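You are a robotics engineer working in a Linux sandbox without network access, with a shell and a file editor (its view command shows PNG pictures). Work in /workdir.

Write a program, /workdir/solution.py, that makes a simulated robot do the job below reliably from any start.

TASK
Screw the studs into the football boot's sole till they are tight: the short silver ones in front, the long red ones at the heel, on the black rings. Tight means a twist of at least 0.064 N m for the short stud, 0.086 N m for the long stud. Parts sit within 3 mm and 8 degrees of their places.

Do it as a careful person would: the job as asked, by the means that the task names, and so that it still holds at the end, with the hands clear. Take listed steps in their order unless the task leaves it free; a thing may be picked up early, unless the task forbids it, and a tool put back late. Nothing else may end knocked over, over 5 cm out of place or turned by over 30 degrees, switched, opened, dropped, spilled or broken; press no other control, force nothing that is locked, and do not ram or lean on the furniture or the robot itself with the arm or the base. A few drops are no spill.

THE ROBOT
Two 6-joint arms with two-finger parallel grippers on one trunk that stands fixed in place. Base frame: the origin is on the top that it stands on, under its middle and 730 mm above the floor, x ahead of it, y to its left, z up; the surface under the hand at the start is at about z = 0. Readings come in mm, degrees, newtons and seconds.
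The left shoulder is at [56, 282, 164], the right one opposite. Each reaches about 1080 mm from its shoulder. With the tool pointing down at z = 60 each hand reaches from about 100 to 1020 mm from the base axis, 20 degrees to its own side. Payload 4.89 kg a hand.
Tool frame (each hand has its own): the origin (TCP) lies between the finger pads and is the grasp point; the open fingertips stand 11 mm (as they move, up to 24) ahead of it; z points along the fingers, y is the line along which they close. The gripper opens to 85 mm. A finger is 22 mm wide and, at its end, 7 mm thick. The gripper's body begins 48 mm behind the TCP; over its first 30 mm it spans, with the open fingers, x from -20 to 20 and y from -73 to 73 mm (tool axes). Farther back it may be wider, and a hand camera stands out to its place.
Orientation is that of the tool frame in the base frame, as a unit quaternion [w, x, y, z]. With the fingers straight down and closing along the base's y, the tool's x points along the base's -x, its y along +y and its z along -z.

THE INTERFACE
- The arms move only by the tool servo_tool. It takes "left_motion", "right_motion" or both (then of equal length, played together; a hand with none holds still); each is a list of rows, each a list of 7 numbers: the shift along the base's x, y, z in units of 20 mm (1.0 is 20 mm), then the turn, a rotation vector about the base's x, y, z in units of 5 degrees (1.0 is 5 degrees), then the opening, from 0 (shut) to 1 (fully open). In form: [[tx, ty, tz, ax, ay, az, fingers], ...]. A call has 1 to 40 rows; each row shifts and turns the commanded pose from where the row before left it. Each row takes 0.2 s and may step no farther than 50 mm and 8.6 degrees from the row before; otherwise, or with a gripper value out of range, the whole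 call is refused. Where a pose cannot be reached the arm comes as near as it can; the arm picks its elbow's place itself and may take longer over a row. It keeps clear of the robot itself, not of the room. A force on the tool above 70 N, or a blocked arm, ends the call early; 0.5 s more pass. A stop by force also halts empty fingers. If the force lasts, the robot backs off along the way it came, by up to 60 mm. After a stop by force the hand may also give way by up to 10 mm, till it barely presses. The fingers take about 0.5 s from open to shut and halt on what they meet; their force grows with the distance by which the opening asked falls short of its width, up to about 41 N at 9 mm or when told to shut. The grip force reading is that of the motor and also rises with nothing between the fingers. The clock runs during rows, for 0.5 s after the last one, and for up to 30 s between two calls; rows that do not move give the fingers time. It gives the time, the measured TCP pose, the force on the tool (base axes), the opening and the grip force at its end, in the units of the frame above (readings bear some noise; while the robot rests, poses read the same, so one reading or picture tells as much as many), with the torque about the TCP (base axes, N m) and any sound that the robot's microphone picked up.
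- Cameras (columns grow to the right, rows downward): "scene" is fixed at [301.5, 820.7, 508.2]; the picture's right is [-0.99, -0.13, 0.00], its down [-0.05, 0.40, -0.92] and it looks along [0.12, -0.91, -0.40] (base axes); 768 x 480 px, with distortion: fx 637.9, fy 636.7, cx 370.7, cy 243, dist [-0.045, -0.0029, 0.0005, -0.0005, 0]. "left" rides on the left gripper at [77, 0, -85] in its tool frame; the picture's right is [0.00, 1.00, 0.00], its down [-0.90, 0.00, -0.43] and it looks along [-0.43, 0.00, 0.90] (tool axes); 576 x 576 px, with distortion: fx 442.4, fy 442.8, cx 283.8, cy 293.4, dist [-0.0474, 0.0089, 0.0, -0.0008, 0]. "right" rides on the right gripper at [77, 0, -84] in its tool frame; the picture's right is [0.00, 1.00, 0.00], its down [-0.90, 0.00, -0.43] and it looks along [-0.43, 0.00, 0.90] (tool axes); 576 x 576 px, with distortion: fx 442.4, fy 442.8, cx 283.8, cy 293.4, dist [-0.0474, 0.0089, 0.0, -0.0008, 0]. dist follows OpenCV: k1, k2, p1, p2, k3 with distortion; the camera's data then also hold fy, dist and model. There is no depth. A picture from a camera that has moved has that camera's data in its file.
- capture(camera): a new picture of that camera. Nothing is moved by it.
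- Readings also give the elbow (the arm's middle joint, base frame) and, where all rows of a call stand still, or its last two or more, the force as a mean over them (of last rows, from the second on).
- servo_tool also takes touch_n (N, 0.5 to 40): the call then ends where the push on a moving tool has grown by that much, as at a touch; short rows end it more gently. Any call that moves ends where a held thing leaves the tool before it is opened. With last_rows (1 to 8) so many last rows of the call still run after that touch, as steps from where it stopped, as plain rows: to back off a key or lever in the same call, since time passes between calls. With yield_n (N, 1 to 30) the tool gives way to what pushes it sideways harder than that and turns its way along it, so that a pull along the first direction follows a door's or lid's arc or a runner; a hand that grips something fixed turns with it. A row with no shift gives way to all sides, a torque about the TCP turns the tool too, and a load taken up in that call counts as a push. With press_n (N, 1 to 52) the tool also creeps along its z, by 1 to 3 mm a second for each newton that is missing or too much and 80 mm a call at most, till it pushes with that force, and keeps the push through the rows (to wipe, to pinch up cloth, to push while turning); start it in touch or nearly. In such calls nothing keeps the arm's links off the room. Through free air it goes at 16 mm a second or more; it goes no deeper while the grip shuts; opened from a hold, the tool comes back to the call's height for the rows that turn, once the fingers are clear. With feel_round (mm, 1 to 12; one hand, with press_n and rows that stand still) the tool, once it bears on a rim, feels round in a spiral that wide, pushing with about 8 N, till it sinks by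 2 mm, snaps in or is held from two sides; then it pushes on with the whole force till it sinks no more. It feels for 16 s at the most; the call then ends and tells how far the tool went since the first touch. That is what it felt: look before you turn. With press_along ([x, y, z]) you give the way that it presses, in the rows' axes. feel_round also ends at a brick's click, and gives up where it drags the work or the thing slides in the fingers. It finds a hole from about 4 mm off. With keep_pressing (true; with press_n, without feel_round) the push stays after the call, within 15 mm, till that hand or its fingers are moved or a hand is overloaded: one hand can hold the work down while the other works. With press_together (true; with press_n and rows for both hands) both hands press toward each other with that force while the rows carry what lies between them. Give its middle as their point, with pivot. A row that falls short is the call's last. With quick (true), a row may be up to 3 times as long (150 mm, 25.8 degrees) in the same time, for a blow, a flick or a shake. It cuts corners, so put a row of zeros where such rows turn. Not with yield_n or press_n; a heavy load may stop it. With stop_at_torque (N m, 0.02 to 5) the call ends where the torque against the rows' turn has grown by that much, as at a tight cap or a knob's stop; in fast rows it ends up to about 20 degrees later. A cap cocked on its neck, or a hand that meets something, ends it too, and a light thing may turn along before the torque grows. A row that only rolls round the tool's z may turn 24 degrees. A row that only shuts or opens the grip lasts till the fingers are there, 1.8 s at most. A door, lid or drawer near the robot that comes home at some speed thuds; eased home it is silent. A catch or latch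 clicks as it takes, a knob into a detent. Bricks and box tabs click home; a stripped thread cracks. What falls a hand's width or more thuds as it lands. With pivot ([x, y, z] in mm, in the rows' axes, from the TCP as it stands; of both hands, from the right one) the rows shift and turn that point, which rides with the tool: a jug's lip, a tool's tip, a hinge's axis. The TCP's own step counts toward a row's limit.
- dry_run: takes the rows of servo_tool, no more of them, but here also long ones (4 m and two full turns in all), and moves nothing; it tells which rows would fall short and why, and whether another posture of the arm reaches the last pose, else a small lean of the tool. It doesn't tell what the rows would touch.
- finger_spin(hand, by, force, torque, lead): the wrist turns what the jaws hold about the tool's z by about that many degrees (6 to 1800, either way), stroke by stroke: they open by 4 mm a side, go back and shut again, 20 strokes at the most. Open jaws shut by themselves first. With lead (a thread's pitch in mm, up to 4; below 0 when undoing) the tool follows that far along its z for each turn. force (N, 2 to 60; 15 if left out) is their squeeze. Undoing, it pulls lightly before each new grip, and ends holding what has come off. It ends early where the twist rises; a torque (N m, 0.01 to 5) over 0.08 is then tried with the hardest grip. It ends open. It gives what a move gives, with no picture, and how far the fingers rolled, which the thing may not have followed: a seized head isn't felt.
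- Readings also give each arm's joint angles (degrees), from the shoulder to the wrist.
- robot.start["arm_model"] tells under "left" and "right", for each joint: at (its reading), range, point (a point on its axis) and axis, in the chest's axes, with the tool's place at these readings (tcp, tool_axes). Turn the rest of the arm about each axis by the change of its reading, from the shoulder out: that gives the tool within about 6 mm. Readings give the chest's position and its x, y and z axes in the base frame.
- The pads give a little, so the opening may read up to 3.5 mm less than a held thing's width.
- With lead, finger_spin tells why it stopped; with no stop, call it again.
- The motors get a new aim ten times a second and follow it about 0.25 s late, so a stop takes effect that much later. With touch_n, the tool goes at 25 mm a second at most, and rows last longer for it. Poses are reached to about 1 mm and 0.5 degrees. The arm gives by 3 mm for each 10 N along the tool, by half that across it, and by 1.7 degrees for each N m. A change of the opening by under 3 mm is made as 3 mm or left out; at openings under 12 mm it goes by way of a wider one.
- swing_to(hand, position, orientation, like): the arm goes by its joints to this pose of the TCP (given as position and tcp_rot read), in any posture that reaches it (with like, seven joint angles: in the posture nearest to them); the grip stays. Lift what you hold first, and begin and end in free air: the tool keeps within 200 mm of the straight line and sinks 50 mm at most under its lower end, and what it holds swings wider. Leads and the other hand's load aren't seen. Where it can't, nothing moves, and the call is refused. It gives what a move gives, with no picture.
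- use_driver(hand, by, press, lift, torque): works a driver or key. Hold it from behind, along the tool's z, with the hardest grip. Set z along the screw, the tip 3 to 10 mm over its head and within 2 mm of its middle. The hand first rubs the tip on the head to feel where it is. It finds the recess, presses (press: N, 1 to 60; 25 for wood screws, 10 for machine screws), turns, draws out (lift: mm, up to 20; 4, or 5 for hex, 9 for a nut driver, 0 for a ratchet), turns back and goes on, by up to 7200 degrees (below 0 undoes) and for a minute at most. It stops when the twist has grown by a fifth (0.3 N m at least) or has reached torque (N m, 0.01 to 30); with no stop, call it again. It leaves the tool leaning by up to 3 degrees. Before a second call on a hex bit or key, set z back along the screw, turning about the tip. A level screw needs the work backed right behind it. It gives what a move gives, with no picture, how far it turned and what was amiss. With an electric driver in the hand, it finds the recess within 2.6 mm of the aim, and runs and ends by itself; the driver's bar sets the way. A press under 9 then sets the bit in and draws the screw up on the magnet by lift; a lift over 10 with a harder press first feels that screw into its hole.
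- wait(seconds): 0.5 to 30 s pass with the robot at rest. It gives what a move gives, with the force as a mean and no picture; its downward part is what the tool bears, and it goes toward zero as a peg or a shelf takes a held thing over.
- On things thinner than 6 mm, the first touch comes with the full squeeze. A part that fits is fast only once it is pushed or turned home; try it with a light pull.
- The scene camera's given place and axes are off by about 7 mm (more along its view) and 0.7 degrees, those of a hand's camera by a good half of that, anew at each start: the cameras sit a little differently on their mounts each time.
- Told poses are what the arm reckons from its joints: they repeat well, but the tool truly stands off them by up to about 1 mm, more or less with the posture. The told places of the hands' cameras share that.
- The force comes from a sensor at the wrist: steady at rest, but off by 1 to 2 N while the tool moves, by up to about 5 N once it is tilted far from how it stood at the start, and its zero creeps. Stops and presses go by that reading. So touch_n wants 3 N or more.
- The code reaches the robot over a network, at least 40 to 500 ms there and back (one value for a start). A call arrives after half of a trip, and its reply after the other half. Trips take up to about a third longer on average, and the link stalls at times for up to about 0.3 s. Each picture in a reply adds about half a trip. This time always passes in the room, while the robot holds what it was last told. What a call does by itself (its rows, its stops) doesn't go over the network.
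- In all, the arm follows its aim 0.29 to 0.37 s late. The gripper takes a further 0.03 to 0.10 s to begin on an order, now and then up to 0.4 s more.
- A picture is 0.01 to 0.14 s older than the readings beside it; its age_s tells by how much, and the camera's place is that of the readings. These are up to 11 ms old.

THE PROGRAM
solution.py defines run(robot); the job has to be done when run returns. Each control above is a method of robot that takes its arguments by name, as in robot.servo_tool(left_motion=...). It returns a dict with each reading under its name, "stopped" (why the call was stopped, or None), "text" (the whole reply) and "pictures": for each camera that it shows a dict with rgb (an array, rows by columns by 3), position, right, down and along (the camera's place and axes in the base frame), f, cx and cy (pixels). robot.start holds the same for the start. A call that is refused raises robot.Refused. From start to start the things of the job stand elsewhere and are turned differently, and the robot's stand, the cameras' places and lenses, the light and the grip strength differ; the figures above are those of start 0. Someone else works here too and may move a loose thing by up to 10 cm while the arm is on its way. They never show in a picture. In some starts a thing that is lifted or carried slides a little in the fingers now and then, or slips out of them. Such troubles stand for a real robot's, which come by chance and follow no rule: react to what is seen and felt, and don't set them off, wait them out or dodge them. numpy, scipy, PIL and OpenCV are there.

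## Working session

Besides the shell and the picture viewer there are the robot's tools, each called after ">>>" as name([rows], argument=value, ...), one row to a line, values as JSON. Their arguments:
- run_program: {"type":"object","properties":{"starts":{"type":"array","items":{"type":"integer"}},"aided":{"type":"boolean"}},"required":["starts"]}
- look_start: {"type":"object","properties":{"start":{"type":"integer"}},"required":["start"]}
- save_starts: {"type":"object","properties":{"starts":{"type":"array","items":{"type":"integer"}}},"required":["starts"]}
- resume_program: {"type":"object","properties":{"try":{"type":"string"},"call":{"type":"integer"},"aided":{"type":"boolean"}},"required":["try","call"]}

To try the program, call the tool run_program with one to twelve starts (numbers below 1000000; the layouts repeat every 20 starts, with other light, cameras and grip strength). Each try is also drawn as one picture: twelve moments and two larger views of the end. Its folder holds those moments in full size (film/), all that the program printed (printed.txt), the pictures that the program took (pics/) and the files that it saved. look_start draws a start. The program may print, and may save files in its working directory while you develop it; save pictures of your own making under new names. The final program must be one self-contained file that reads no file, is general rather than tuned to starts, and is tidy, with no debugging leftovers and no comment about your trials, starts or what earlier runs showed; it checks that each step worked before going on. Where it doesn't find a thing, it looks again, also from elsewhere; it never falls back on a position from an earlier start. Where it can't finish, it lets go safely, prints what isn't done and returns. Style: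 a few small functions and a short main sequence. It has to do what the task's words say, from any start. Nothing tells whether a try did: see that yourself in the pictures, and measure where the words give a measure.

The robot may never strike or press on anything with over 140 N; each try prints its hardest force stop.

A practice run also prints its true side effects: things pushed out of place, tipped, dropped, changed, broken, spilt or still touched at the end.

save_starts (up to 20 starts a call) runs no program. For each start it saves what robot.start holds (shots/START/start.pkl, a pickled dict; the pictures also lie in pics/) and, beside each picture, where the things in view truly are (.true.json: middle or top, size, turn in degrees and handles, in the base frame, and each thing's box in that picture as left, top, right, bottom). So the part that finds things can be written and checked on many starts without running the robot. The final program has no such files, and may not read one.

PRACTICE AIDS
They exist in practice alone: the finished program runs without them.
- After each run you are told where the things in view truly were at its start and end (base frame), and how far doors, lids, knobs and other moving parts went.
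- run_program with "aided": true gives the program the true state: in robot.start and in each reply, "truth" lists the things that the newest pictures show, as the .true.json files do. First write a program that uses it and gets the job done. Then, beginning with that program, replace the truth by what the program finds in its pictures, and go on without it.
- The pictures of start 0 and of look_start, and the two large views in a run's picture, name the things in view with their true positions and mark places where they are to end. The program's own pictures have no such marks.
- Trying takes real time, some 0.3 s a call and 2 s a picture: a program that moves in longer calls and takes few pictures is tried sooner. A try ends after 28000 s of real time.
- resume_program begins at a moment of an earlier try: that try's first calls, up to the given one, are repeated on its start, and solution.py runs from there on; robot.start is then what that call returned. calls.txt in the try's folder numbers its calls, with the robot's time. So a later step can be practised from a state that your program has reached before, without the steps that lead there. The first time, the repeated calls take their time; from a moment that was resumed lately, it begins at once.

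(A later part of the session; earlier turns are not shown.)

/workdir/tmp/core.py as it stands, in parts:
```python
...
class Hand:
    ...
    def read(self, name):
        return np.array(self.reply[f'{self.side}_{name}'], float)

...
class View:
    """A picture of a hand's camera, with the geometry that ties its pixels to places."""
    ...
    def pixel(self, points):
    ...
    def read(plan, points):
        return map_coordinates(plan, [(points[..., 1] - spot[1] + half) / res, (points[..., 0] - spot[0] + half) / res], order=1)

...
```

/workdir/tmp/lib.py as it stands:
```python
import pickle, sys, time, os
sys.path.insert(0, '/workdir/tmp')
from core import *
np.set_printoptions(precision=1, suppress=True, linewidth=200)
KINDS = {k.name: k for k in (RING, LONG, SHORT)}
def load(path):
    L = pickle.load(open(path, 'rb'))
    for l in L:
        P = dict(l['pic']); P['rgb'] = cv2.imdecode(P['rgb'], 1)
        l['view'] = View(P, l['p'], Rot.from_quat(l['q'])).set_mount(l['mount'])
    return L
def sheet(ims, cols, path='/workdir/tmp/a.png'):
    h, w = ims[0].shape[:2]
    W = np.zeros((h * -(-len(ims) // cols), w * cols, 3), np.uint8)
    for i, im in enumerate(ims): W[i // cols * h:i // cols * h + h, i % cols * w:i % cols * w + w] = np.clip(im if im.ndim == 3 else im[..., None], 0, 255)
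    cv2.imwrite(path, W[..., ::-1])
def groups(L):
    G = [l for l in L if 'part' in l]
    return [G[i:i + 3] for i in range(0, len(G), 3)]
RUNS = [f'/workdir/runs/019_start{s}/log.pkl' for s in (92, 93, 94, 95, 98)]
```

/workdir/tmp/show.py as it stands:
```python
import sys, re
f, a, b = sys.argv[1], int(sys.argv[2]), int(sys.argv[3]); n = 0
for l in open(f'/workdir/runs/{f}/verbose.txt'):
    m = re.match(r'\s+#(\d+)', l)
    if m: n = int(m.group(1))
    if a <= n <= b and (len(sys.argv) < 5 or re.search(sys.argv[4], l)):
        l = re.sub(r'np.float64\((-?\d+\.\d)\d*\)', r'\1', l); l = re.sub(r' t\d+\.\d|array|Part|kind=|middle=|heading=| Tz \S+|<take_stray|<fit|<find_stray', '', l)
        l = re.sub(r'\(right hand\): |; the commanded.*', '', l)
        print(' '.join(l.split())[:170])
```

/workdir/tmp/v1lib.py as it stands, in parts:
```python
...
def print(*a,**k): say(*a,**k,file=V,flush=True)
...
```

```bash
cd /workdir; cat runs/022_start117/printed.txt | head -30; python tmp/show.py 022_start117 0 2000 'LOOK|TROUBLE|->|blocked|short|reach' | head -120
```

```text
Socket 1: the spacer ring slipped out of the fingers
Socket 1: the long stud slipped out of the fingers
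Socket 1: the long stud is not to be seen
Socket 1: the long stud is not to be seen
Socket 1: the long stud is not to be seen
Socket 3: stopped in row 1 (right hand): the arm was blocked (arm near the robot's body); the commanded pose is now the measured one
Socket 3: the short stud is not to be seen
Socket 3: the short stud is not to be seen
Socket 3: the short stud is not to be seen
Not done: the long stud of socket 1
Not done: the short stud of socket 3
#4 LOOK 0 look_down<find_boot<survey
sole_in -> (([310.8 , 285.68, 112. ]), -115.9)
#6 LOOK 1 look_down<find_boot<survey
sole_in -> (([310.63, 288.75, 112. ]), -116.0)
find_boot -> [ 302.5 272.13 -115.09]
#8 LOOK 2 calibrate<survey
#10 LOOK 3 calibrate<survey
#12 LOOK 4 calibrate<survey
#14 LOOK 5 calibrate<survey
#16 LOOK 6 calibrate<survey
#18 LOOK 7 calibrate<survey
calibrate -> [ 306.92 270.07 -114.96]
#20 LOOK 8 look_down<find_block<survey
find_block -> (([ 294.65, -103.08, 90. ]), [('spacer ring', ([ 271.16, -166.42, 25. ]), -9.8, lean=0), ('spacer ring', ([ 319.27, -166
#22 LOOK 9 look_down<take_from_block
part_near -> ('spacer ring', ([ 271.48, -166.45, 25. ]), 26.3, lean=0)
#24 LOOK 10 take_from_block
part_near -> ('spacer ring', ([ 271.43, -165.45, 25. ]), 13.6, lean=0)
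take_from_block -> 0.12894621340639967
TROUBLE aim: the spacer ring slipped out of the fingers
#36 LOOK 11 look_down
#38 LOOK 12 look_down
#41 LOOK 13 find_stray
#43 LOOK 14 find_stray
#45 LOOK 15 find_stray
part_in -> (('spacer ring', ([342.63, 269.28, 109.99]), 164.0, lean=0), 34.9)
#48 LOOK 16 find_stray
#50 LOOK 17 find_stray
#52 LOOK 18 find_stray
part_in -> (('spacer ring', ([373.41, 296.17, 107.63]), -141.7, lean=0), 32.9)
#54 LOOK 19 look_down
#57 LOOK 20 find_stray
#59 LOOK 21 find_stray
#61 LOOK 22 find_stray
part_in -> (('spacer ring', ([275.75, 300.23, 105.78]), -17.1, lean=0), 73.3)
#64 LOOK 23 find_stray
#66 LOOK 24 find_stray
#68 LOOK 25 find_stray
part_in -> (('spacer ring', ([249.41, 194.96, 0.01]), 107.5, lean=0), 19.3)
#71 LOOK 26 find_stray
#73 LOOK 27 find_stray
#75 LOOK 28 find_stray
part_in -> (('spacer ring', ([325.89, 376.57, 100.78]), -125.5, lean=0), 42.3)
#77 LOOK 29 look_down
#79 LOOK 30 look_down
#82 LOOK 31 find_stray ['spacer ring [308.0, 67.0, 2.0] tilt 0']
#84 LOOK 32 find_stray ['spacer ring [308.0, 67.0, 2.0] tilt 0']
#86 LOOK 33 find_stray ['spacer ring [308.0, 67.0, 2.0] tilt 0']
part_in -> (('spacer ring', ([308.2 , 66.63, 2.45]), -109.8, lean=0), 174.4)
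plan_grasp -> Grasp(tcp=([308.2 , 66.63, 22.95]), yaw=65.0, tilt=0, righted=0.0)
caught -> False
pick_up -> True
take_stray -> -0.19852902872882544
#98 LOOK 34 aim<aim<lay_ring ['spacer ring [ 0.1 0.52 22. ] tilt 0']
aim -> [367.2 345.42 114.6 ]
#103 LOOK 35 lay_ring
ring_near -> (([367.2 , 344.92, 116. ]), np.float32(0.7474444))
#105 LOOK 36 look_down<take_from_block
part_near -> ('long stud', ([ 271.55, -124.28, 25. ]), 0.3, lean=0)
#107 LOOK 37 take_from_block
part_near -> ('long stud', ([ 270.88, -124.88, 25. ]), -0.4, lean=0)
take_from_block -> 0.14558186753071134
TROUBLE aim: the long stud slipped out of the fingers
TROUBLE start_thread: the long stud slipped out of the fingers
#119 LOOK 38 look_down
#122 LOOK 39 find_stray ['long stud [344.0, 180.0, 8.0] tilt 105']
#124 LOOK 40 find_stray ['long stud [344.0, 180.0, 8.0] tilt 105']
#126 LOOK 41 find_stray ['long stud [344.0, 180.0, 8.0] tilt 105']
part_in -> (('long stud', ([344.9 , 178.45, 8.45]), 91.1, lean=110), 90.7)
#128 LOOK 42 look_down
#130 LOOK 43 look_down
#132 LOOK 44 look_down
#134 LOOK 45 look_down
#136 LOOK 46 look_down
#138 LOOK 47 look_down
#140 LOOK 48 look_down
#142 LOOK 49 look_down
#143 move<travel<look_down n8 [248.8, -439.5, 299.8] y90.1 p0.1 F[0.8, -0.6, 0.6] op 60.0 0.0 j6 -140.8 ["right hand out of reach, approached as far as the arm can: row 4
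#144 LOOK 50 look_down
TROUBLE take_stray: the long stud is not to be seen
#147 move<travel<look_down n5 [248.8, -439.4, 299.7] y89.9 p0.2 F[0.4, -0.5, 0.5] op 60.0 0.0 j6 -140.9 ["right hand out of reach, approached as far as the arm can: row 1
#148 LOOK 51 look_down
#149 move<travel<look_down n9 [248.8, -439.4, 299.7] y89.9 p0.2 F[0.5, -0.3, 0.6] op 60.0 0.1 j6 -140.9 ["right hand out of reach, approached as far as the arm can: row 1
#150 LOOK 52 look_down
#152 LOOK 53 look_down
#154 LOOK 54 look_down
#156 LOOK 55 look_down
#159 LOOK 56 find_stray ['long stud [344.0, 180.0, 8.0] tilt 105']
#161 LOOK 57 find_stray ['long stud [344.0, 180.0, 8.0] tilt 105']
#163 LOOK 58 find_stray ['long stud [344.0, 180.0, 8.0] tilt 105']
part_in -> (('long stud', ([344.8 , 178.38, 8.13]), 90.4, lean=110), 91.0)
#165 LOOK 59 look_down
#167 LOOK 60 look_down
#169 LOOK 61 look_down
#171 LOOK 62 look_down
#173 LOOK 63 look_down
TROUBLE take_stray: the long stud is not to be seen
#177 LOOK 64 look_down
#180 LOOK 65 find_stray ['long stud [344.0, 180.0, 8.0] tilt 105']
#182 LOOK 66 find_stray ['long stud [344.0, 180.0, 8.0] tilt 105']
#184 LOOK 67 find_stray ['long stud [344.0, 180.0, 8.0] tilt 105']
part_in -> (('long stud', ([344.59, 178.32, 8.33]), 91.1, lean=110), 88.7)
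#186 LOOK 68 look_down
#188 LOOK 69 look_down
#190 LOOK 70 look_down
#192 LOOK 71 look_down
#194 LOOK 72 look_down
#196 LOOK 73 look_down
#198 LOOK 74 look_down
#200 LOOK 75 look_down
#201 move<travel<look_down n8 [249.6, -439.2, 300.2] y90.0 p-0.0 F[0.7, 0.4, 0.3] op 60.0 0.1 j6 -140.7 ["right hand out of reach, approached as far as the arm can: row 4
#202 LOOK 76 look_down
TROUBLE take_stray: the long stud is not to be seen
#205 move<travel<look_down n15 [249.6, -438.5, 300.0] y90.0 p0.0 F[0.8, -0.2, 0.5] op 28.8 0.1 j6 -140.7 ["right hand out of reach, approached as far as the arm can: row 
#206 LOOK 77 look_down<take_from_block
part_near -> ('short stud', ([317.29, -39.18, 25. ]), -11.9, lean=0)
#207 move<take_from_block n14 [249.7, -436.1, 298.9] y89.9 p-0.0 F[0.8, 0.0, 0.8] op 28.8 0.1 j6 -139.9 ["right hand out of reach, approached as far as the arm can: row 1
#208 LOOK 78 take_from_block
part_near -> ('short stud', ([317.6 , -38.93, 25. ]), 2.5, lean=0)
#209 move<take_from_block n11 [250.2, -433.6, 297.4] y90.0 p-0.0 F[0.3, -0.2, 0.8] op 28.8 0.1 j6 -139.2 ["right hand out of reach, approached as far as the arm can: row Exception ignored on flushing sys.stdout:
BrokenPipeError: [Errno 32] Broken pipe
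```

```bash
cd /workdir; grep -E '#(141|143|147|205|207|211) ' runs/022_start117/verbose.txt | cut -c1-500; echo; grep -h "out of reach" runs/0{18,19,20,21,22}*/verbose.txt | wc -l; for d in runs/0{18,19,20,21,22}*; do n=$(grep -c "out of reach, appr" $d/verbose.txt); [ $n -gt 0 ] && echo $d $n $(grep -m1 "out of reach, appr" $d/verbose.txt | cut -c1-130); done
```

```text
  #141 t303.8 move<travel<look_down n10  [410.9, -439.8, 300.2] y90.1 p0.1 F[-0.2, -0.3, 0.7] Tz -0.02 op 60.0 0.0 j6 -115.6 
  #143 t305.9 move<travel<look_down n8  [248.8, -439.5, 299.8] y90.1 p0.1 F[0.8, -0.6, 0.6] Tz -0.02 op 60.0 0.0 j6 -140.8 ["right hand out of reach, approached as far as the arm can: row 4 (row 4: the arm would meet the robot's body; short by 14.0 mm and 0.0 degrees)"]
  #147 t310.1 move<travel<look_down n5  [248.8, -439.4, 299.7] y89.9 p0.2 F[0.4, -0.5, 0.5] Tz -0.03 op 60.0 0.0 j6 -140.9 ["right hand out of reach, approached as far as the arm can: row 1 (row 1: the arm would meet the robot's body; short by 29.0 mm and 0.0 degrees)"]
  #205 t424.5 move<travel<look_down n15  [249.6, -438.5, 300.0] y90.0 p0.0 F[0.8, -0.2, 0.5] Tz -0.01 op 28.8 0.1 j6 -140.7 ["right hand out of reach, approached as far as the arm can: row 1 (row 1: the arm would meet the robot's body; short by 40.0 mm and 1.0 degrees)"]
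  #207 t425.9 move<take_from_block<fit n14  [249.7, -436.1, 298.9] y89.9 p-0.0 F[0.8, 0.0, 0.8] Tz -0.01 op 28.8 0.1 j6 -139.9 ["right hand out of reach, approached as far as the arm can: row 1 (row 1: the arm would meet the robot's body; short by 40.0 mm and 3.0 degrees)"]

205
runs/019_start92 3 #119 t188.6 move<travel<look_down n8 [412.6, 337.6, 299.6] y90.2 p-0.2 F[-0.3, 0.5, 0.1] Tz 0.0 op 85.2 0.0 j6 -34.3 ['right ha
runs/019_start93 2 #119 t234.2 move<travel<look_down n8 [485.1, 299.8, 298.9] y90.0 p-0.1 F[0.9, -0.1, 0.8] Tz 0.0 op 85.1 0.0 j6 -39.7 ['right ha
runs/019_start94 2 #119 t222.2 move<travel<look_down n8 [463.9, 312.2, 298.9] y89.8 p-0.1 F[0.6, -0.7, 0.0] Tz -0.01 op 85.1 0.0 j6 -38.0 ['right
runs/019_start95 14 #61 t136.1 move<travel<_run n13 [188.1, -301.3, 189.5] y75.8 p0.1 F[-0.2, 0.2, -0.2] Tz 0.02 op 16.1 32.9 j6 -82.6 ["right hand
runs/019_start98 5 #121 t197.6 move<travel<look_down n8 [371.4, 355.4, 299.3] y90.2 p-0.0 F[0.6, -0.2, -0.6] Tz 0.01 op 85.1 0.1 j6 -31.3 ['right
runs/020_start100 4 #42 t82.2 move<travel<look_down n27 [421.5, 349.1, 272.1] y36.1 p-0.4 F[0.4, -0.9, -0.7] Tz -0.03 op 60.0 0.1 j6 19.8 ['right h
runs/020_start101 6 #35 t69.9 move<travel<look_down n8 [193.3, 409.3, 281.7] y85.5 p0.2 F[0.8, 0.6, -0.2] Tz -0.03 op 60.1 0.0 j6 -13.9 ["right han
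runs/020_start102 7 #67 t144.1 move<travel<look_down n27 [252.9, 394.4, 298.8] y80.9 p-0.3 F[0.0, -0.1, 0.2] Tz 0.0 op 59.9 0.0 j6 -13.4 ['right ha
runs/020_start103 6 #42 t83.5 move<travel<look_down n27 [419.4, 350.9, 269.8] y32.3 p-0.4 F[-0.1, 0.0, -0.3] Tz 0.0 op 60.0 0.0 j6 23.7 ['right han
runs/020_start104 6 #35 t74.1 move<travel<look_down n8 [437.8, 325.4, 299.1] y90.0 p-0.0 F[-0.6, -0.5, -0.1] Tz 0.01 op 60.0 0.1 j6 -36.1 ['right h
runs/021_start101 3 #141 t299.9 move<travel<look_down n10 [248.7, -403.9, 300.5] y90.0 p-0.2 F[0.8, 0.1, -0.5] Tz -0.02 op 60.1 0.0 j6 -130.7 ["rig
runs/021_start105 9 #92 t175.0 move<travel<look_down n8 [173.8, -338.9, 300.1] y89.9 p0.1 F[0.5, -0.1, -0.2] Tz 0.0 op 60.1 0.0 j6 -127.8 ["right h
runs/021_start112 3 #400 t864.6 move<travel<look_down n10 [253.1, -417.0, 300.1] y89.8 p0.0 F[0.0, 0.0, 0.2] Tz -0.01 op 60.0 0.1 j6 -132.8 ["right
runs/021_start114 1 #80 t141.0 move<travel<look_down n8 [245.6, -444.7, 300.8] y89.8 p-0.2 F[0.4, -0.6, -0.1] Tz 0.0 op 60.2 0.0 j6 -143.2 ["right
runs/021_start115 26 #84 t167.4 move<set_down<take_stray n6 [246.3, -321.0, 71.5] y-45.0 p0.1 F[-0.1, -0.3, 0.1] Tz -0.01 op 22.3 38.6 j6 33.6 ["rig
runs/021_start116 12 #224 t490.1 move<pick_up<take_stray n5 {'touch_n': 7} [337.6, -330.3, 70.8] y46.2 p-18.0 F[1.1, -0.1, 0.7] Tz 0.05 op 32.0 0.2 j
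runs/021_start119 4 #170 t434.6 move<find_stray<take_stray n15 [140.1, -221.9, 85.2] y58.2 p0.1 F[0.0, 0.7, 0.0] Tz 0.01 op 59.9 0.2 j6 -29.5 ["rig
runs/022_start106 4 #75 t168.9 move<pick_up<take_stray n4 {'touch_n': 7} [260.1, -116.1, 153.4] y-111.7 p40.0 F[1.3, -0.9, 0.5] Tz 0.21 op 32.0 0.1
runs/022_start107 51 #104 t210.7 move<travel<look_down n8 [228.6, -455.3, 299.6] y89.9 p-0.1 F[1.5, -0.6, 0.1] Tz 0.0 op 60.1 0.1 j6 -153.2 ["right
runs/022_start115 13 #145 t289.4 move<travel<look_down n11 [155.1, -325.5, 299.8] y89.8 p0.2 F[0.3, -0.2, 0.1] Tz -0.03 op 60.0 0.0 j6 -127.8 ["righ
runs/022_start117 19 #143 t305.9 move<travel<look_down n8 [248.8, -439.5, 299.8] y90.1 p0.1 F[0.8, -0.6, 0.6] Tz -0.02 op 60.0 0.0 j6 -140.8 ["right
runs/022_start118 2 #74 t156.5 move<travel<look_down n15 [207.7, -364.9, 300.4] y90.2 p-0.1 F[0.9, 0.5, -0.1] Tz 0.0 op 60.1 0.0 j6 -128.7 ["right
runs/022_start119 3 #477 t1212.6 move<travel<look_down n15 [206.3, -363.7, 299.2] y90.2 p0.1 F[-0.2, 0.5, 0.3] Tz 0.01 op 59.6 0.0 j6 -127.8 ["righ
```

```bash
cd /workdir; cat runs/022_start118/printed.txt | head -30; python tmp/show.py 022_start118 30 400 'TROUBLE|part_in|plan_grasp|pick_up|set_down|left the|find_stray \[' | cut -c1-200 | head -70
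```

```text
Socket 1: the spacer ring slipped out of the fingers
Socket 1: stopped in row 14 (right hand): the held thing left the tool; the commanded pose is now the measured one
Socket 1: the spacer ring is not to be seen
Socket 1: the spacer ring is not to be seen
Socket 3: the short stud slipped out of the fingers
Socket 3: the short stud could not be taken up again
Socket 3: the short stud could not be taken up again
Socket 3: the short stud could not be taken up again
Not done: the spacer ring of socket 1
Not done: the long stud of socket 1
Not done: the short stud of socket 3
TROUBLE aim: the spacer ring slipped out of the fingers
part_in -> (('spacer ring', ([160.68, 152.33, 106.64]), -126.3, lean=0), 54.5)
part_in -> (('spacer ring', ([179.46, 116.39, 3.43]), -59.6, lean=0), 160.3)
plan_grasp -> Grasp(tcp=([179.46, 107.81, 23. ]), yaw=-90.0, tilt=40, righted=40.0)
#53 move<rise<pick_up n3 [184.9, 117.1, 190.0] y-89.7 p0.2 F[0.2, 1.0, 0.3] op 31.9 0.0 j6 152.5
#54 move<pick_up n7 [179.9, 108.3, 190.6] y-90.2 p39.9 F[0.7, -0.3, 0.0] op 31.9 0.1 j6 149.5
#55 move<pick_up n5 {'touch_n': 7} [179.4, 108.0, 44.6] y-90.2 p39.9 F[1.6, 0.5, -0.3] op 31.9 0.1 j6 149.5
#56 move<settle<pick_up n2 [179.3, 107.8, 43.1] y-90.2 p40.0 F[1.5, -0.1, -0.7] op 31.9 0.2 j6 149.5
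#57 move<feel_down<pick_up n12 {'touch_n': 4} [179.3, 107.9, 25.4] y-90.1 p40.1 F[1.2, 0.1, 1.3] op 31.9 0.2 j6 149.6 ["stopped in row 12 the force on the tool changed by
#58 move<feel_down<pick_up n3 {'touch_n': 4} [179.2, 107.9, 25.4] y-90.2 p40.4 F[1.1, 0.6, 1.5] op 31.9 0.4 j6 149.6 ["stopped in row 3 the force on the tool changed by a
#59 feel_down<pick_up n1 [179.3, 107.8, 25.4] y-90.1 p40.1 F[0.7, 0.2, 1.0] op 31.9 0.1 j6 149.6
#60 grip<pick_up n3 [179.3, 107.5, 26.1] y-90.2 p40.2 F[0.7, -0.2, 0.7] op 22.1 24.3 j6 149.5
#61 caught<pick_up n4 [179.3, 107.7, 29.9] y-90.1 p40.1 F[1.2, -0.3, -1.5] op 22.1 24.9 j6 149.5
pick_up -> True
#63 move<travel<set_down n15 [390.1, -360.3, 190.1] y-44.9 p0.0 F[0.3, 0.0, 0.2] op 0.0 19.9 j6 31.8 ['heard: thud', 'stopped in row 14 the held thing left the tool
TROUBLE take_stray: stopped in row 14 the held thing left the tool
part_in -> (('spacer ring', ([230.22, 229.45, 106.66]), 106.0, lean=0), 48.0)
part_in -> (('spacer ring', ([160.07, 153.28, 104.47]), 127.4, lean=0), 52.9)
part_in -> (('spacer ring', ([140.24, 227.97, 0. ]), 121.9, lean=0), 2.8)
part_in -> (('spacer ring', ([188.7 , 207.46, 3.72]), -13.6, lean=0), 11.9)
part_in -> (('spacer ring', ([229.99, 229.13, 108.18]), 49.2, lean=0), 58.2)
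TROUBLE take_stray: the spacer ring is not to be seen
part_in -> (('spacer ring', ([159.69, 152.91, 104.78]), 4.2, lean=0), 52.5)
part_in -> (('spacer ring', ([230.12, 228.93, 109.6 ]), -47.8, lean=0), 57.4)
part_in -> (('spacer ring', ([229.94, 226.22, 103.58]), -86.0, lean=0), 52.3)
part_in -> (('spacer ring', ([141.06, 225.89, 0.01]), 116.0, lean=0), 3.0)
part_in -> (('spacer ring', ([188.78, 208.39, 8.49]), 156.9, lean=0), 12.0)
TROUBLE take_stray: the spacer ring is not to be seen
TROUBLE aim: the short stud slipped out of the fingers
TROUBLE start_thread: the short stud slipped out of the fingers
part_in -> (('short stud', ([267.29, 86.06, 8.12]), -196.0, lean=90), 122.6)
plan_grasp -> Grasp(tcp=([264.89, 77.69, 26.85]), yaw=73.9, tilt=-18, righted=-17.9)
#203 move<rise<pick_up n2 [263.8, 89.9, 190.1] y-90.0 p0.1 F[0.4, 0.4, 0.4] op 31.9 0.0 j6 144.1
#204 move<pick_up n23 [264.0, 76.8, 190.4] y73.6 p-17.9 F[0.6, 0.3, -0.1] op 31.9 0.1 j6 -22.7
#205 move<pick_up n5 {'touch_n': 7} [264.3, 77.2, 48.3] y73.6 p-17.9 F[1.0, -0.4, 0.3] op 31.9 0.0 j6 -22.7
#206 move<settle<pick_up n2 [265.1, 77.4, 46.6] y73.6 p-18.2 F[1.0, -0.3, 0.9] op 31.9 0.1 j6 -22.8
#207 move<feel_down<pick_up n11 {'touch_n': 4} [264.3, 77.6, 26.2] y73.6 p-18.2 F[1.4, -0.3, 0.8] op 31.9 0.1 j6 -22.6
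#208 grip<pick_up n3 [265.0, 78.2, 27.0] y73.6 p-18.2 F[0.9, 0.4, 0.1] op 19.9 25.3 j6 -22.6
#209 caught<pick_up n4 [265.0, 78.0, 31.0] y73.6 p-18.2 F[0.6, 0.1, -0.1] op 19.9 25.0 j6 -22.6
pick_up -> True
#211 move<travel<set_down n19 [390.1, -360.8, 189.7] y-44.8 p-0.2 F[0.5, 0.5, 0.6] op 19.9 25.1 j6 31.3
#212 move<set_down n6 [390.3, -360.4, 44.7] y-44.9 p-18.1 F[0.4, 0.0, 1.0] op 19.9 24.9 j6 38.9
#213 move<feel_down<set_down n21 {'touch_n': 4} [390.3, -360.2, 26.5] y-44.9 p-18.1 F[1.4, 0.0, 1.3] op 19.9 25.2 j6 38.9 ["stopped in row 12 the force on the tool change
#214 move<feel_down<set_down n12 {'touch_n': 4} [390.2, -360.2, 26.5] y-44.9 p-18.1 F[1.3, -0.1, 1.2] op 19.9 24.6 j6 38.9 ["stopped in row 3 the force on the tool change
#215 feel_down<set_down n1 [390.2, -360.2, 26.5] y-44.9 p-18.1 F[1.0, -0.2, 0.7] op 19.9 25.0 j6 38.9
#216 grip<set_down n3 [390.2, -360.2, 26.5] y-44.9 p-18.1 F[1.0, -0.2, 0.8] op 31.9 0.0 j6 38.9
#217 move<rise<set_down n8 [389.5, -360.1, 190.9] y-44.9 p-18.1 F[0.2, 0.3, 0.1] op 31.9 0.0 j6 39.0
part_in -> (('short stud', ([ 396.29, -366.09, 7.61]), 45.7, lean=90), 117.3)
plan_grasp -> Grasp(tcp=([ 394.49, -364.35, 28.11]), yaw=-44.2, tilt=0, righted=np.float64(-4.5478939482668723e-14))
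#227 move<rise<pick_up n6 [397.1, -365.2, 190.4] y-90.0 p-0.0 F[0.6, 1.1, 0.1] op 31.9 0.0 j6 76.2
#228 move<pick_up n8 [395.0, -364.8, 189.8] y-44.3 p-0.1 F[0.5, 0.3, 0.5] op 31.9 0.0 j6 30.3
#229 move<pick_up n5 {'touch_n': 7} [394.0, -364.2, 50.6] y-44.3 p-0.1 F[0.7, 0.2, 0.4] op 31.9 0.1 j6 30.5
#230 move<settle<pick_up n2 [394.5, -364.1, 47.8] y-44.3 p0.4 F[-0.2, 0.7, 0.6] op 31.9 0.1 j6 30.2
#231 move<feel_down<pick_up n11 {'touch_n': 4} [395.3, -364.4, 27.7] y-44.3 p0.1 F[0.6, 0.0, 0.9] op 31.9 0.1 j6 30.7
#232 grip<pick_up n3 [395.3, -364.4, 27.8] y-44.3 p0.1 F[0.1, -0.2, 0.1] op 19.9 24.6 j6 30.7
#233 caught<pick_up n4 [395.3, -364.6, 31.9] y-44.3 p0.1 F[0.2, 0.2, -0.4] op 19.9 24.8 j6 30.7
pick_up -> True
#235 move<travel<set_down n4 [391.1, -361.0, 189.8] y-44.8 p-0.1 F[1.5, -0.3, 0.3] op 19.9 24.7 j6 31.4
#236 move<set_down n6 [389.6, -360.3, 46.0] y-44.8 p-0.1 F[0.2, 0.6, 0.6] op 19.9 24.9 j6 31.5
#237 move<feel_down<set_down n22 {'touch_n': 4} [389.6, -360.4, 27.8] y-44.8 p-0.1 F[0.4, 0.4, 0.9] op 19.9 24.4 j6 31.5 ["stopped in row 11 the force on the tool changed
#238 move<feel_down<set_down n13 {'touch_n': 4} [389.6, -360.3, 27.8] y-44.8 p0.1 F[0.6, -0.2, 0.9] op 19.9 24.8 j6 31.7 ["stopped in row 3 the force on the tool changed 
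#239 feel_down<set_down n1 [389.6, -360.3, 27.8] y-44.8 p0.1 F[0.5, -0.5, 0.6] op 19.9 24.7 j6 31.7
#240 grip<set_down n3 [389.6, -360.3, 27.8] y-44.8 p0.1 F[0.8, -0.1, 0.5] op 31.9 0.1 j6 31.7
#241 move<rise<set_down n8 [389.1, -360.2, 190.5] y-44.8 p-0.1 F[0.1, -0.3, -0.5] op 31.9 0.1 j6 31.5
part_in -> (('short stud', ([ 391.35, -361.37, 7.77]), 45.3, lean=90), 117.4)
plan_grasp -> Grasp(tcp=([ 389.57, -359.61, 28.27]), yaw=-44.6, tilt=0, righted=np.float64(-4.5478939482668723e-14))
#251 move<rise<pick_up n6 [392.0, -360.4, 190.2] y-90.3 p0.2 F[0.1, 0.4, 0.2] op 31.9 0.0 j6 77.0
#252 move<pick_up n8 [390.8, -359.8, 190.1] y-44.8 p0.0 F[0.2, 0.0, 0.6] op 31.9 0.1 j6 31.6
#253 move<pick_up n5 {'touch_n': 7} [389.0, -359.7, 50.5] y-44.8 p0.1 F[0.0, -0.2, 1.0] op 31.9 0.1 j6 31.5
#254 move<settle<pick_up n2 [390.0, -359.2, 47.8] y-44.8 p0.0 F[0.5, 0.1, 1.1] op 31.9 0.1 j6 31.7Exception ignored on flushing sys.stdout:
BrokenPipeError: [Errno 32] Broken pipe
```

View /workdir/start0/pics/000_scene.png

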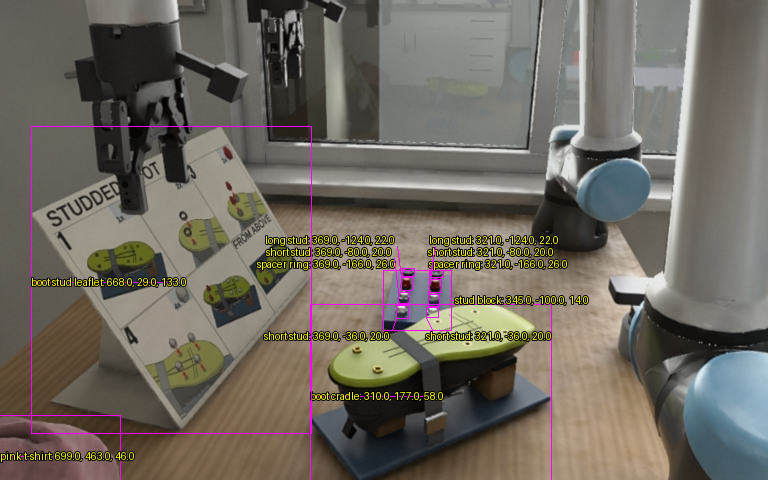

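```bash
cd /workdir; cat > tmp/scores.py <<'E'
import re, glob, collections
import numpy as np
out = collections.defaultdict(list)
for f in sorted(glob.glob('/workdir/runs/02[012]_*/verbose.txt')):
    last = ''
    for l in open(f):
        if 'LOOK' in l: last = l
        if l.startswith('part_in'):
            kind = re.search(r"'(\w+ \w+)'", l).group(1)
            l2 = re.sub(r'np.float64\((.*?)\)', r'\1', l)
            nums = [float(x) for x in re.findall(r'-?\d+\.\d*', l2)]
            pos, sc = np.array(nums[:3]), nums[-1]
            true = [np.array(eval(m)) for m in re.findall(kind + r' (\[.*?\])', last)]
            ok = any(np.linalg.norm(t - pos) < 4 for t in true)
            out[kind, ok].append(round(sc))
for k in sorted(out): print(k, len(out[k]), sorted(out[k])[:25] if k[1] else sorted(out[k])[-25:])
E
python tmp/scores.py
```

```text
('long stud', False) 2 [72, 101]
('long stud', True) 65 [89, 91, 91, 111, 112, 113, 113, 114, 119, 119, 120, 120, 120, 120, 120, 120, 120, 120, 121, 121, 121, 122, 122, 123, 123]
('short stud', False) 42 [63, 69, 80, 80, 82, 84, 84, 115, 116, 116, 116, 117, 117, 117, 117, 117, 117, 117, 117, 118, 118, 118, 118, 119, 123]
('short stud', True) 52 [110, 113, 113, 114, 115, 115, 116, 116, 117, 118, 118, 119, 119, 120, 120, 120, 121, 121, 121, 122, 122, 122, 123, 123, 124]
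('spacer ring', False) 88 [54, 54, 54, 55, 56, 57, 57, 58, 58, 58, 58, 58, 61, 62, 63, 64, 64, 65, 66, 69, 70, 70, 73, 78, 172]
('spacer ring', True) 38 [128, 139, 140, 149, 151, 152, 156, 158, 159, 160, 160, 161, 162, 162, 163, 163, 163, 163, 165, 166, 167, 170, 173, 173, 173]
```

```bash
cd /workdir; ls shots | head -30 | tr '\n' ' '; python - <<'E'
import pickle, glob, json, numpy as np, cv2, sys
sys.path.insert(0,'tmp')
from lib import *
ims=[]
for s in range(20):
    try: S=pickle.load(open(f'shots/{s}/start.pkl','rb'))
    except Exception as e: print(s,e); continue
    P=S['pictures']['scene']
    v=View(P,np.zeros(3),Rot.identity()); v.place=np.array(P['position']); v.axes=np.array([P[k] for k in('right','down','along')]).T
    im=P['rgb'].copy()
    for p,c in (((430,-450,0),(255,0,0)),((430,-560,0),(0,255,0)),((540,-450,0),(0,0,255))):
        u=v.pixel(np.array(p,float)); cv2.circle(im,tuple(int(x) for x in u),4,c,-1)
    u=v.pixel(np.array([400,-400,0.])).astype(int)
    x0=int(np.clip(u[0]-150,0,468)); y0=int(np.clip(u[1]-100,0,280))
    ims.append(im[y0:y0+200,x0:x0+300])
    T=json.load(open(glob.glob(f'shots/{s}/pics/*scene*.true.json')[0]))
    T=T if isinstance(T,list) else T.get('things',T)
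    print(s,[(t['name'],t.get('centre') or t.get('middle')) for t in T if not any(k in t['name'] for k in ('stud','ring','cradle','boot'))])
sheet(ims,5)
E
```

```text
0 1 10 11 12 13 14 15 16 17 18 19 2 3 4 5 6 7 8 9 0 [('pink t-shirt', [699.0, 463.0, 46.0])]
1 [('pink t-shirt', [649.0, 463.0, 46.0])]
2 [('pink t-shirt', [699.0, 413.0, 46.0])]
3 [('pink t-shirt', [699.0, 463.0, 46.0])]
4 []
5 []
6 [('pink t-shirt', [649.0, 414.0, 46.0])]
7 [('pink t-shirt', [649.0, 463.0, 46.0])]
8 [('pink t-shirt', [649.0, 414.0, 46.0])]
9 [('pink t-shirt', [649.0, 413.0, 46.0])]
10 [('pink t-shirt', [649.0, 413.0, 46.0])]
11 [('pink t-shirt', [599.0, 464.0, 46.0])]
12 [('pink t-shirt', [699.0, 463.0, 46.0])]
13 [('pink t-shirt', [699.0, 463.0, 46.0])]
14 [('pink t-shirt', [699.0, 463.0, 46.0])]
15 [('pink t-shirt', [599.0, 414.0, 46.0])]
16 [('pink t-shirt', [699.0, 413.0, 46.0])]
17 [('pink t-shirt', [649.0, 464.0, 46.0])]
18 [('pink t-shirt', [649.0, 464.0, 46.0])]
19 [('pink t-shirt', [599.0, 464.0, 46.0])]
```

View /workdir/tmp/a.png

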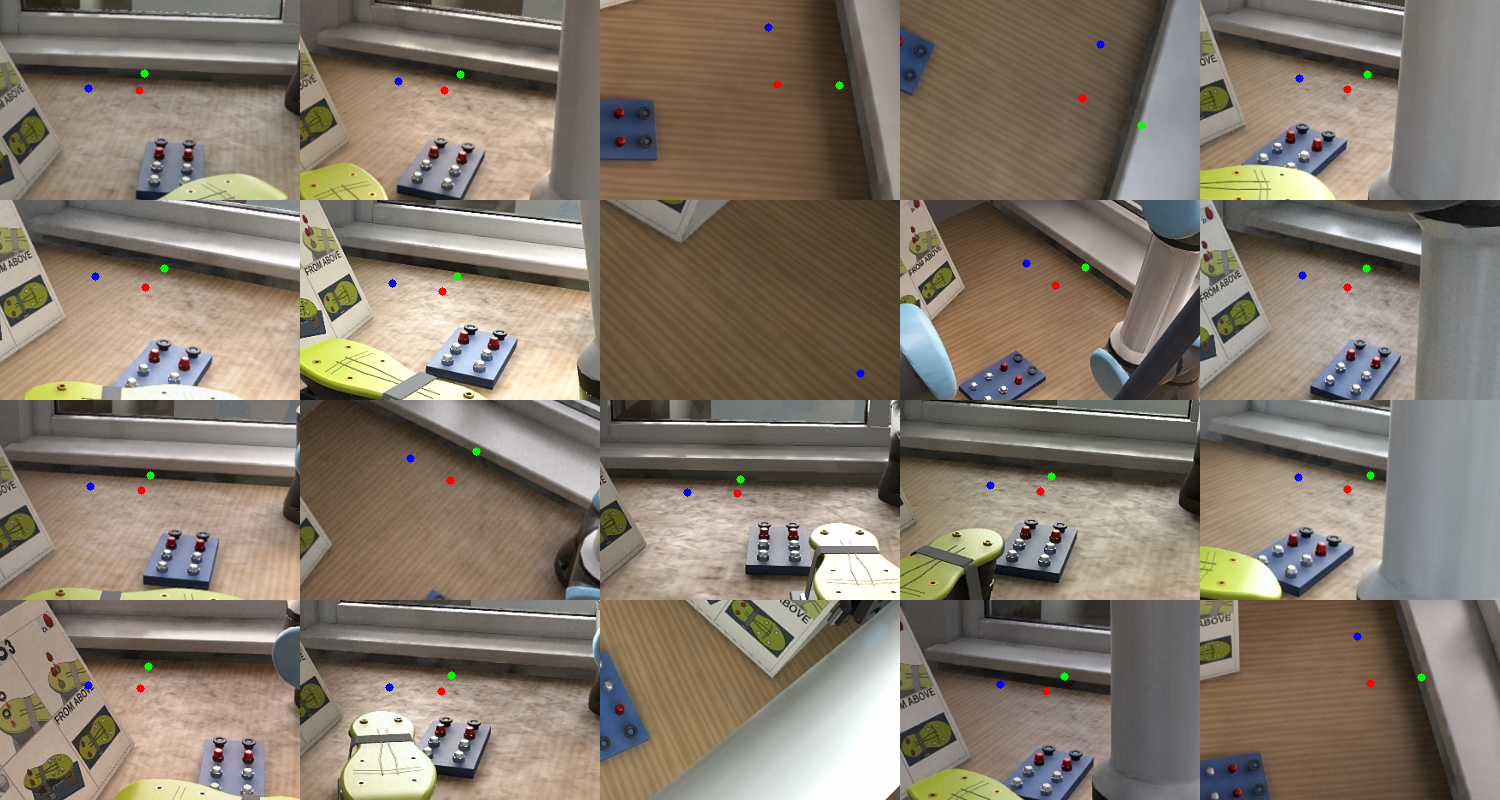

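```bash
cd /workdir; python - <<'E'
import pickle, glob, json, numpy as np, cv2, sys
sys.path.insert(0,'tmp')
from lib import *
ims=[]
for s in (0,2,3,11,15,19):
    S=pickle.load(open(f'shots/{s}/start.pkl','rb'))
    P=S['pictures']['scene']
    v=View(P,np.zeros(3),Rot.identity()); v.place=np.array(P['position']); v.axes=np.array([P[k] for k in('right','down','along')]).T
    print(s, v.place)
    im=P['rgb'].copy()
    for y,z,c in ((-520,50,(255,0,0)),(-520,80,(0,255,0)),(-560,50,(0,0,255)),(-560,0,(255,255,0))):
        u=v.pixel(np.array([[x,y,z] for x in range(330,600,10)],float))
        for q in u: cv2.circle(im,tuple(int(x) for x in q),1,c,-1)
    u=v.pixel(np.array([450,-520,40.])).astype(int)
    x0=int(np.clip(u[0]-120,0,528)); y0=int(np.clip(u[1]-90,0,300))
    ims.append(cv2.resize(im[y0:y0+180,x0:x0+240],None,fx=2,fy=2))
sheet(ims,3)
E
```

```text
0 [301.5 820.7 508.2]
2 [ 73.4 -18.5 988. ]
3 [  62.6 -105.1  982.2]
11 [ 38.1 353.  989.1]
15 [224.4 635.6 555.9]
19 [  41.1   58.1 1025.2]
```

View /workdir/tmp/a.png

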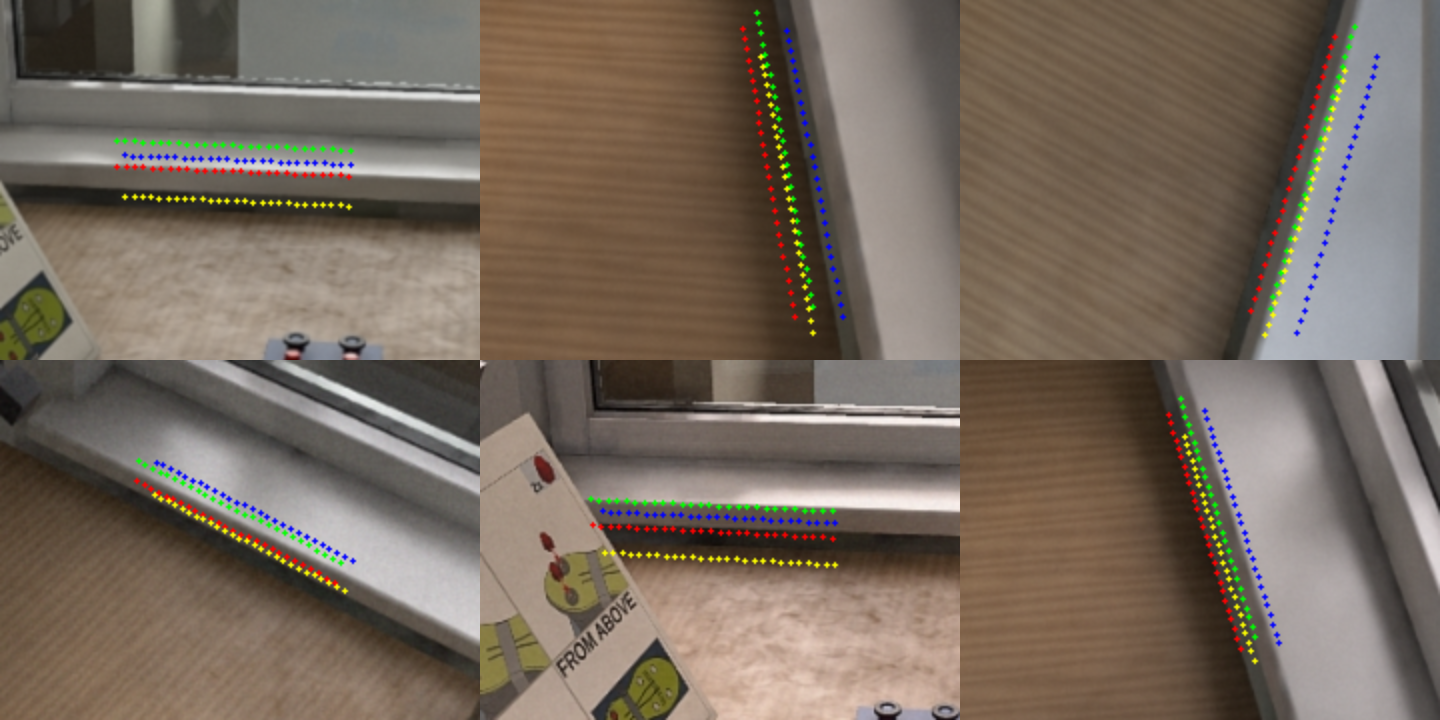

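```bash
cd /workdir; python - <<'E'
import re, glob
for f in sorted(glob.glob('/workdir/runs/02[012]_*/verbose.txt')):
    part=grasp=op=None
    L=open(f).read().split('\n')
    for i,l in enumerate(L):
        l=re.sub(r'np.float64\((-?\d+\.\d)\d*(e-\d+)?\)', r'\1', l)
        if l.startswith('part_in'): part=re.sub(r'Part|kind=|middle=|array|heading=|part_in -> ','',l)
        if l.startswith('plan_grasp'): grasp=re.sub(r'plan_grasp -> Grasp|array|tcp=','',l)
        if 'grip<pick_up' in l: op=re.search(r'(\[.*?\]).* op (\S+)',l).groups()
        if l.startswith('pick_up -> True'):
            lost=[x for x in L[i:i+8] if 'left the tool' in x and x.startswith('  #')]
            if 'ring' in part or lost: print(f[14:26], 'LOST' if lost else 'ok  ', ' '.join(part.split())[2:70], ' '.join(grasp.split())[:60], op)
E
```

```text
022_start106 ok   'spacer ring', ([ 271.11, -104.26, 17.84]), -70.0, lean=0), 156.1) (([ 271.11, -104.26, 38.34]), yaw=90.0, tilt=0, righted=0.0) ('[271.0, -103.7, 40.0]', '22.9')
022_start106 LOST 'short stud', ([ 391.88, -413.73, 7.68]), -46.1, lean=90), 115.1) (([ 397.92, -420.01, 26.4 ]), yaw=133.8, tilt=-18, righted=7 ('[398.6, -420.5, 26.9]', '18.5')
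022_start113 ok   'spacer ring', ([ 321.17, -165.18, 26.6 ]), -27.6, lean=0), 162.8) (([ 321.17, -165.18, 47.1 ]), yaw=1.4, tilt=0, righted=0.0) ('[321.0, -164.7, 47.4]', '22.0')
022_start115 ok   'spacer ring', ([181.77, -0.87, 2.6 ]), 60.6, lean=0), 172.8) (([181.84, -9.45, 22.16]), yaw=-89.5, tilt=40, righted=40.0) ('[182.0, -9.3, 25.5]', '22.1')
022_start115 ok   'spacer ring', ([ 385.05, -406.92, 2.65]), -80.6, lean=0), 175.3) (([ 385.05, -406.92, 23.15]), yaw=-20.6, tilt=0, righted=0.0 ('[385.1, -406.5, 24.2]', '22.8')
022_start116 ok   'spacer ring', ([ 321.51, -215.23, 26.84]), 40.4, lean=0), 166.5) (([ 321.51, -215.23, 47.34]), yaw=-19.5, tilt=0, righted=0.0 ('[321.8, -214.7, 47.5]', '22.8')
022_start117 ok   'spacer ring', ([308.2 , 66.63, 2.45]), -109.8, lean=0), 174.4) (([308.2 , 66.63, 22.95]), yaw=65.0, tilt=0, righted=0.0) ('[307.7, 66.6, 24.5]', '22.3')
022_start118 LOST 'spacer ring', ([179.46, 116.39, 3.43]), -59.6, lean=0), 160.3) (([179.46, 107.81, 23. ]), yaw=-90.0, tilt=40, righted=40.0) ('[179.3, 107.5, 26.1]', '22.1')
022_start119 ok   'spacer ring', ([311.15, 211.16, 113.57]), 21.1, lean=0), 183.7) (([311.15, 211.16, 134.07]), yaw=75.0, tilt=0, righted=0.0) ('[310.9, 211.7, 136.4]', '22.9')
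022_start119 LOST 'long stud', ([ 377.02, -351.51, 10.35]), -72.7, lean=0), 157.0) (([ 377.02, -351.51, 30.85]), yaw=-12.7, tilt=0, righted=0.0 ('[376.6, -351.1, 30.6]', '15.9')
```

```bash
cd /workdir; grep -l "left the tool" runs/0{12,13,14,15,16,17,18,19,20,21,22}*/verbose.txt runs/0{12,13,14,15,16,17,18,19,20,21,22}*/printed.txt 2>/dev/null| tr '\n' ' '; echo; for r in 022_start106 022_start119; do n=$(grep -m1 "left the tool" runs/$r/verbose.txt | grep -oP '#\K\d+'); python tmp/show.py $r $((n-6)) $((n+1)); echo; done;  cat runs/022_start106/printed.txt runs/022_start119/printed.txt
```

```text
runs/013_start32/verbose.txt runs/016_start61/verbose.txt runs/016_start71/verbose.txt runs/020_start102/verbose.txt runs/021_start105/verbose.txt runs/022_start106/verbose.txt runs/022_start118/verbose.txt runs/022_start119/verbose.txt runs/012_start22/printed.txt runs/012_start23/printed.txt runs/012_start25/printed.txt runs/020_start102/printed.txt runs/021_start105/printed.txt runs/022_start106/printed.txt runs/022_start118/printed.txt runs/022_start119/printed.txt 
#322 move<settle<pick_up n2 [398.1, -420.3, 46.3] y133.7 p-18.3 F[-1.6, -0.3, 1.4] op 32.0 0.0 j6 -162.8
#323 move<feel_down<pick_up n11 {'touch_n': 4} [398.6, -420.5, 26.8] y133.7 p-17.9 F[-1.2, -0.5, 1.0] op 32.0 0.1 j6 -162.1
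#324 grip<pick_up n3 [398.6, -420.5, 26.9] y133.7 p-17.9 F[-1.4, -0.5, 1.0] op 18.5 26.8 j6 -162.1
#325 caught<pick_up n4 [398.2, -420.5, 30.7] y133.7 p-17.9 F[-1.6, -0.7, 0.9] op 18.5 26.6 j6 -162.1
caught -> False
pick_up -> True
#326 move<rise n8 [397.7, -420.4, 190.9] y133.7 p-17.8 F[-1.0, -1.6, 0.2] op 18.5 26.8 j6 -162.6
#327 move<travel<set_down n27 [391.5, -413.4, 190.4] y-45.2 p-0.1 F[0.6, -0.3, 1.1] op 18.5 26.8 j6 22.5
#328 move<set_down n12 [389.7, -412.1, 74.7] y-45.1 p55.1 F[-3.9, -2.4, 0.3] op 0.0 21.0 j6 7.8 ['stopped in row 8 the held thing left the tool
TROUBLE take_stray: stopped in row 8 the held thing left the tool
#329 grip<let_go n3 [389.9, -412.2, 74.6] y-45.0 p55.2 F[-3.7, -2.3, 0.5] op 32.0 0.0 j6 7.8

#110 move<settle<pick_up n2 [377.8, -352.4, 50.6] y-12.9 p-0.1 F[0.3, 0.3, 0.2] op 31.8 0.1 j6 0.4
#111 move<settle<pick_up n2 [376.6, -351.2, 50.6] y-12.9 p0.1 F[0.2, 0.2, 0.0] op 31.8 0.0 j6 1.0
#112 move<feel_down<pick_up n11 {'touch_n': 4} [376.6, -351.1, 30.6] y-12.9 p-0.1 F[0.0, 0.3, 0.6] op 31.8 0.0 j6 0.5
#113 grip<pick_up n3 [376.6, -351.1, 30.6] y-12.9 p-0.1 F[0.2, 0.3, 0.6] op 15.9 42.8 j6 0.5
#114 caught<pick_up n4 [376.7, -350.9, 34.4] y-12.9 p-0.1 F[0.0, 0.3, -0.6] op 15.9 42.5 j6 0.5
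caught -> False
pick_up -> True
#115 move<rise n8 [376.3, -350.8, 190.8] y-12.9 p0.1 F[0.1, 0.5, -0.8] op 15.9 42.6 j6 0.8
#116 move n13 [376.2, -350.8, 190.1] y74.9 p0.1 F[-0.3, 0.3, -0.2] op 0.0 34.7 j6 -87.0 ['heard: thud', 'stopped in row 13 the held thing left the tool
TROUBLE take_stray: stopped in row 13 the held thing left the tool
#117 grip<let_go n3 [376.2, -350.8, 190.1] y74.8 p0.1 F[-0.3, 0.4, -0.2] op 31.8 0.2 j6 -86.8

Socket 1: the spacer ring slipped out of the fingers
Socket 1: the long stud slipped out of the fingers
Socket 3: the short stud slipped out of the fingers
Socket 3: stopped in row 8 (right hand): the held thing left the tool; the commanded pose is now the measured one
Socket 1: the spacer ring slipped out of the fingers
Socket 1: the long stud slipped out of the fingers
Socket 1: stopped in row 13 (right hand): the held thing left the tool; the commanded pose is now the measured one
Socket 1: the long stud could not be taken up again
Socket 1: the long stud could not be taken up again
Socket 3: the short stud slipped out of the fingers
Socket 3: the short stud is not to be seen
Socket 3: the short stud is not to be seen
Socket 3: the short stud is not to be seen
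Not done: the long stud of socket 1
Not done: the short stud of socket 3
```

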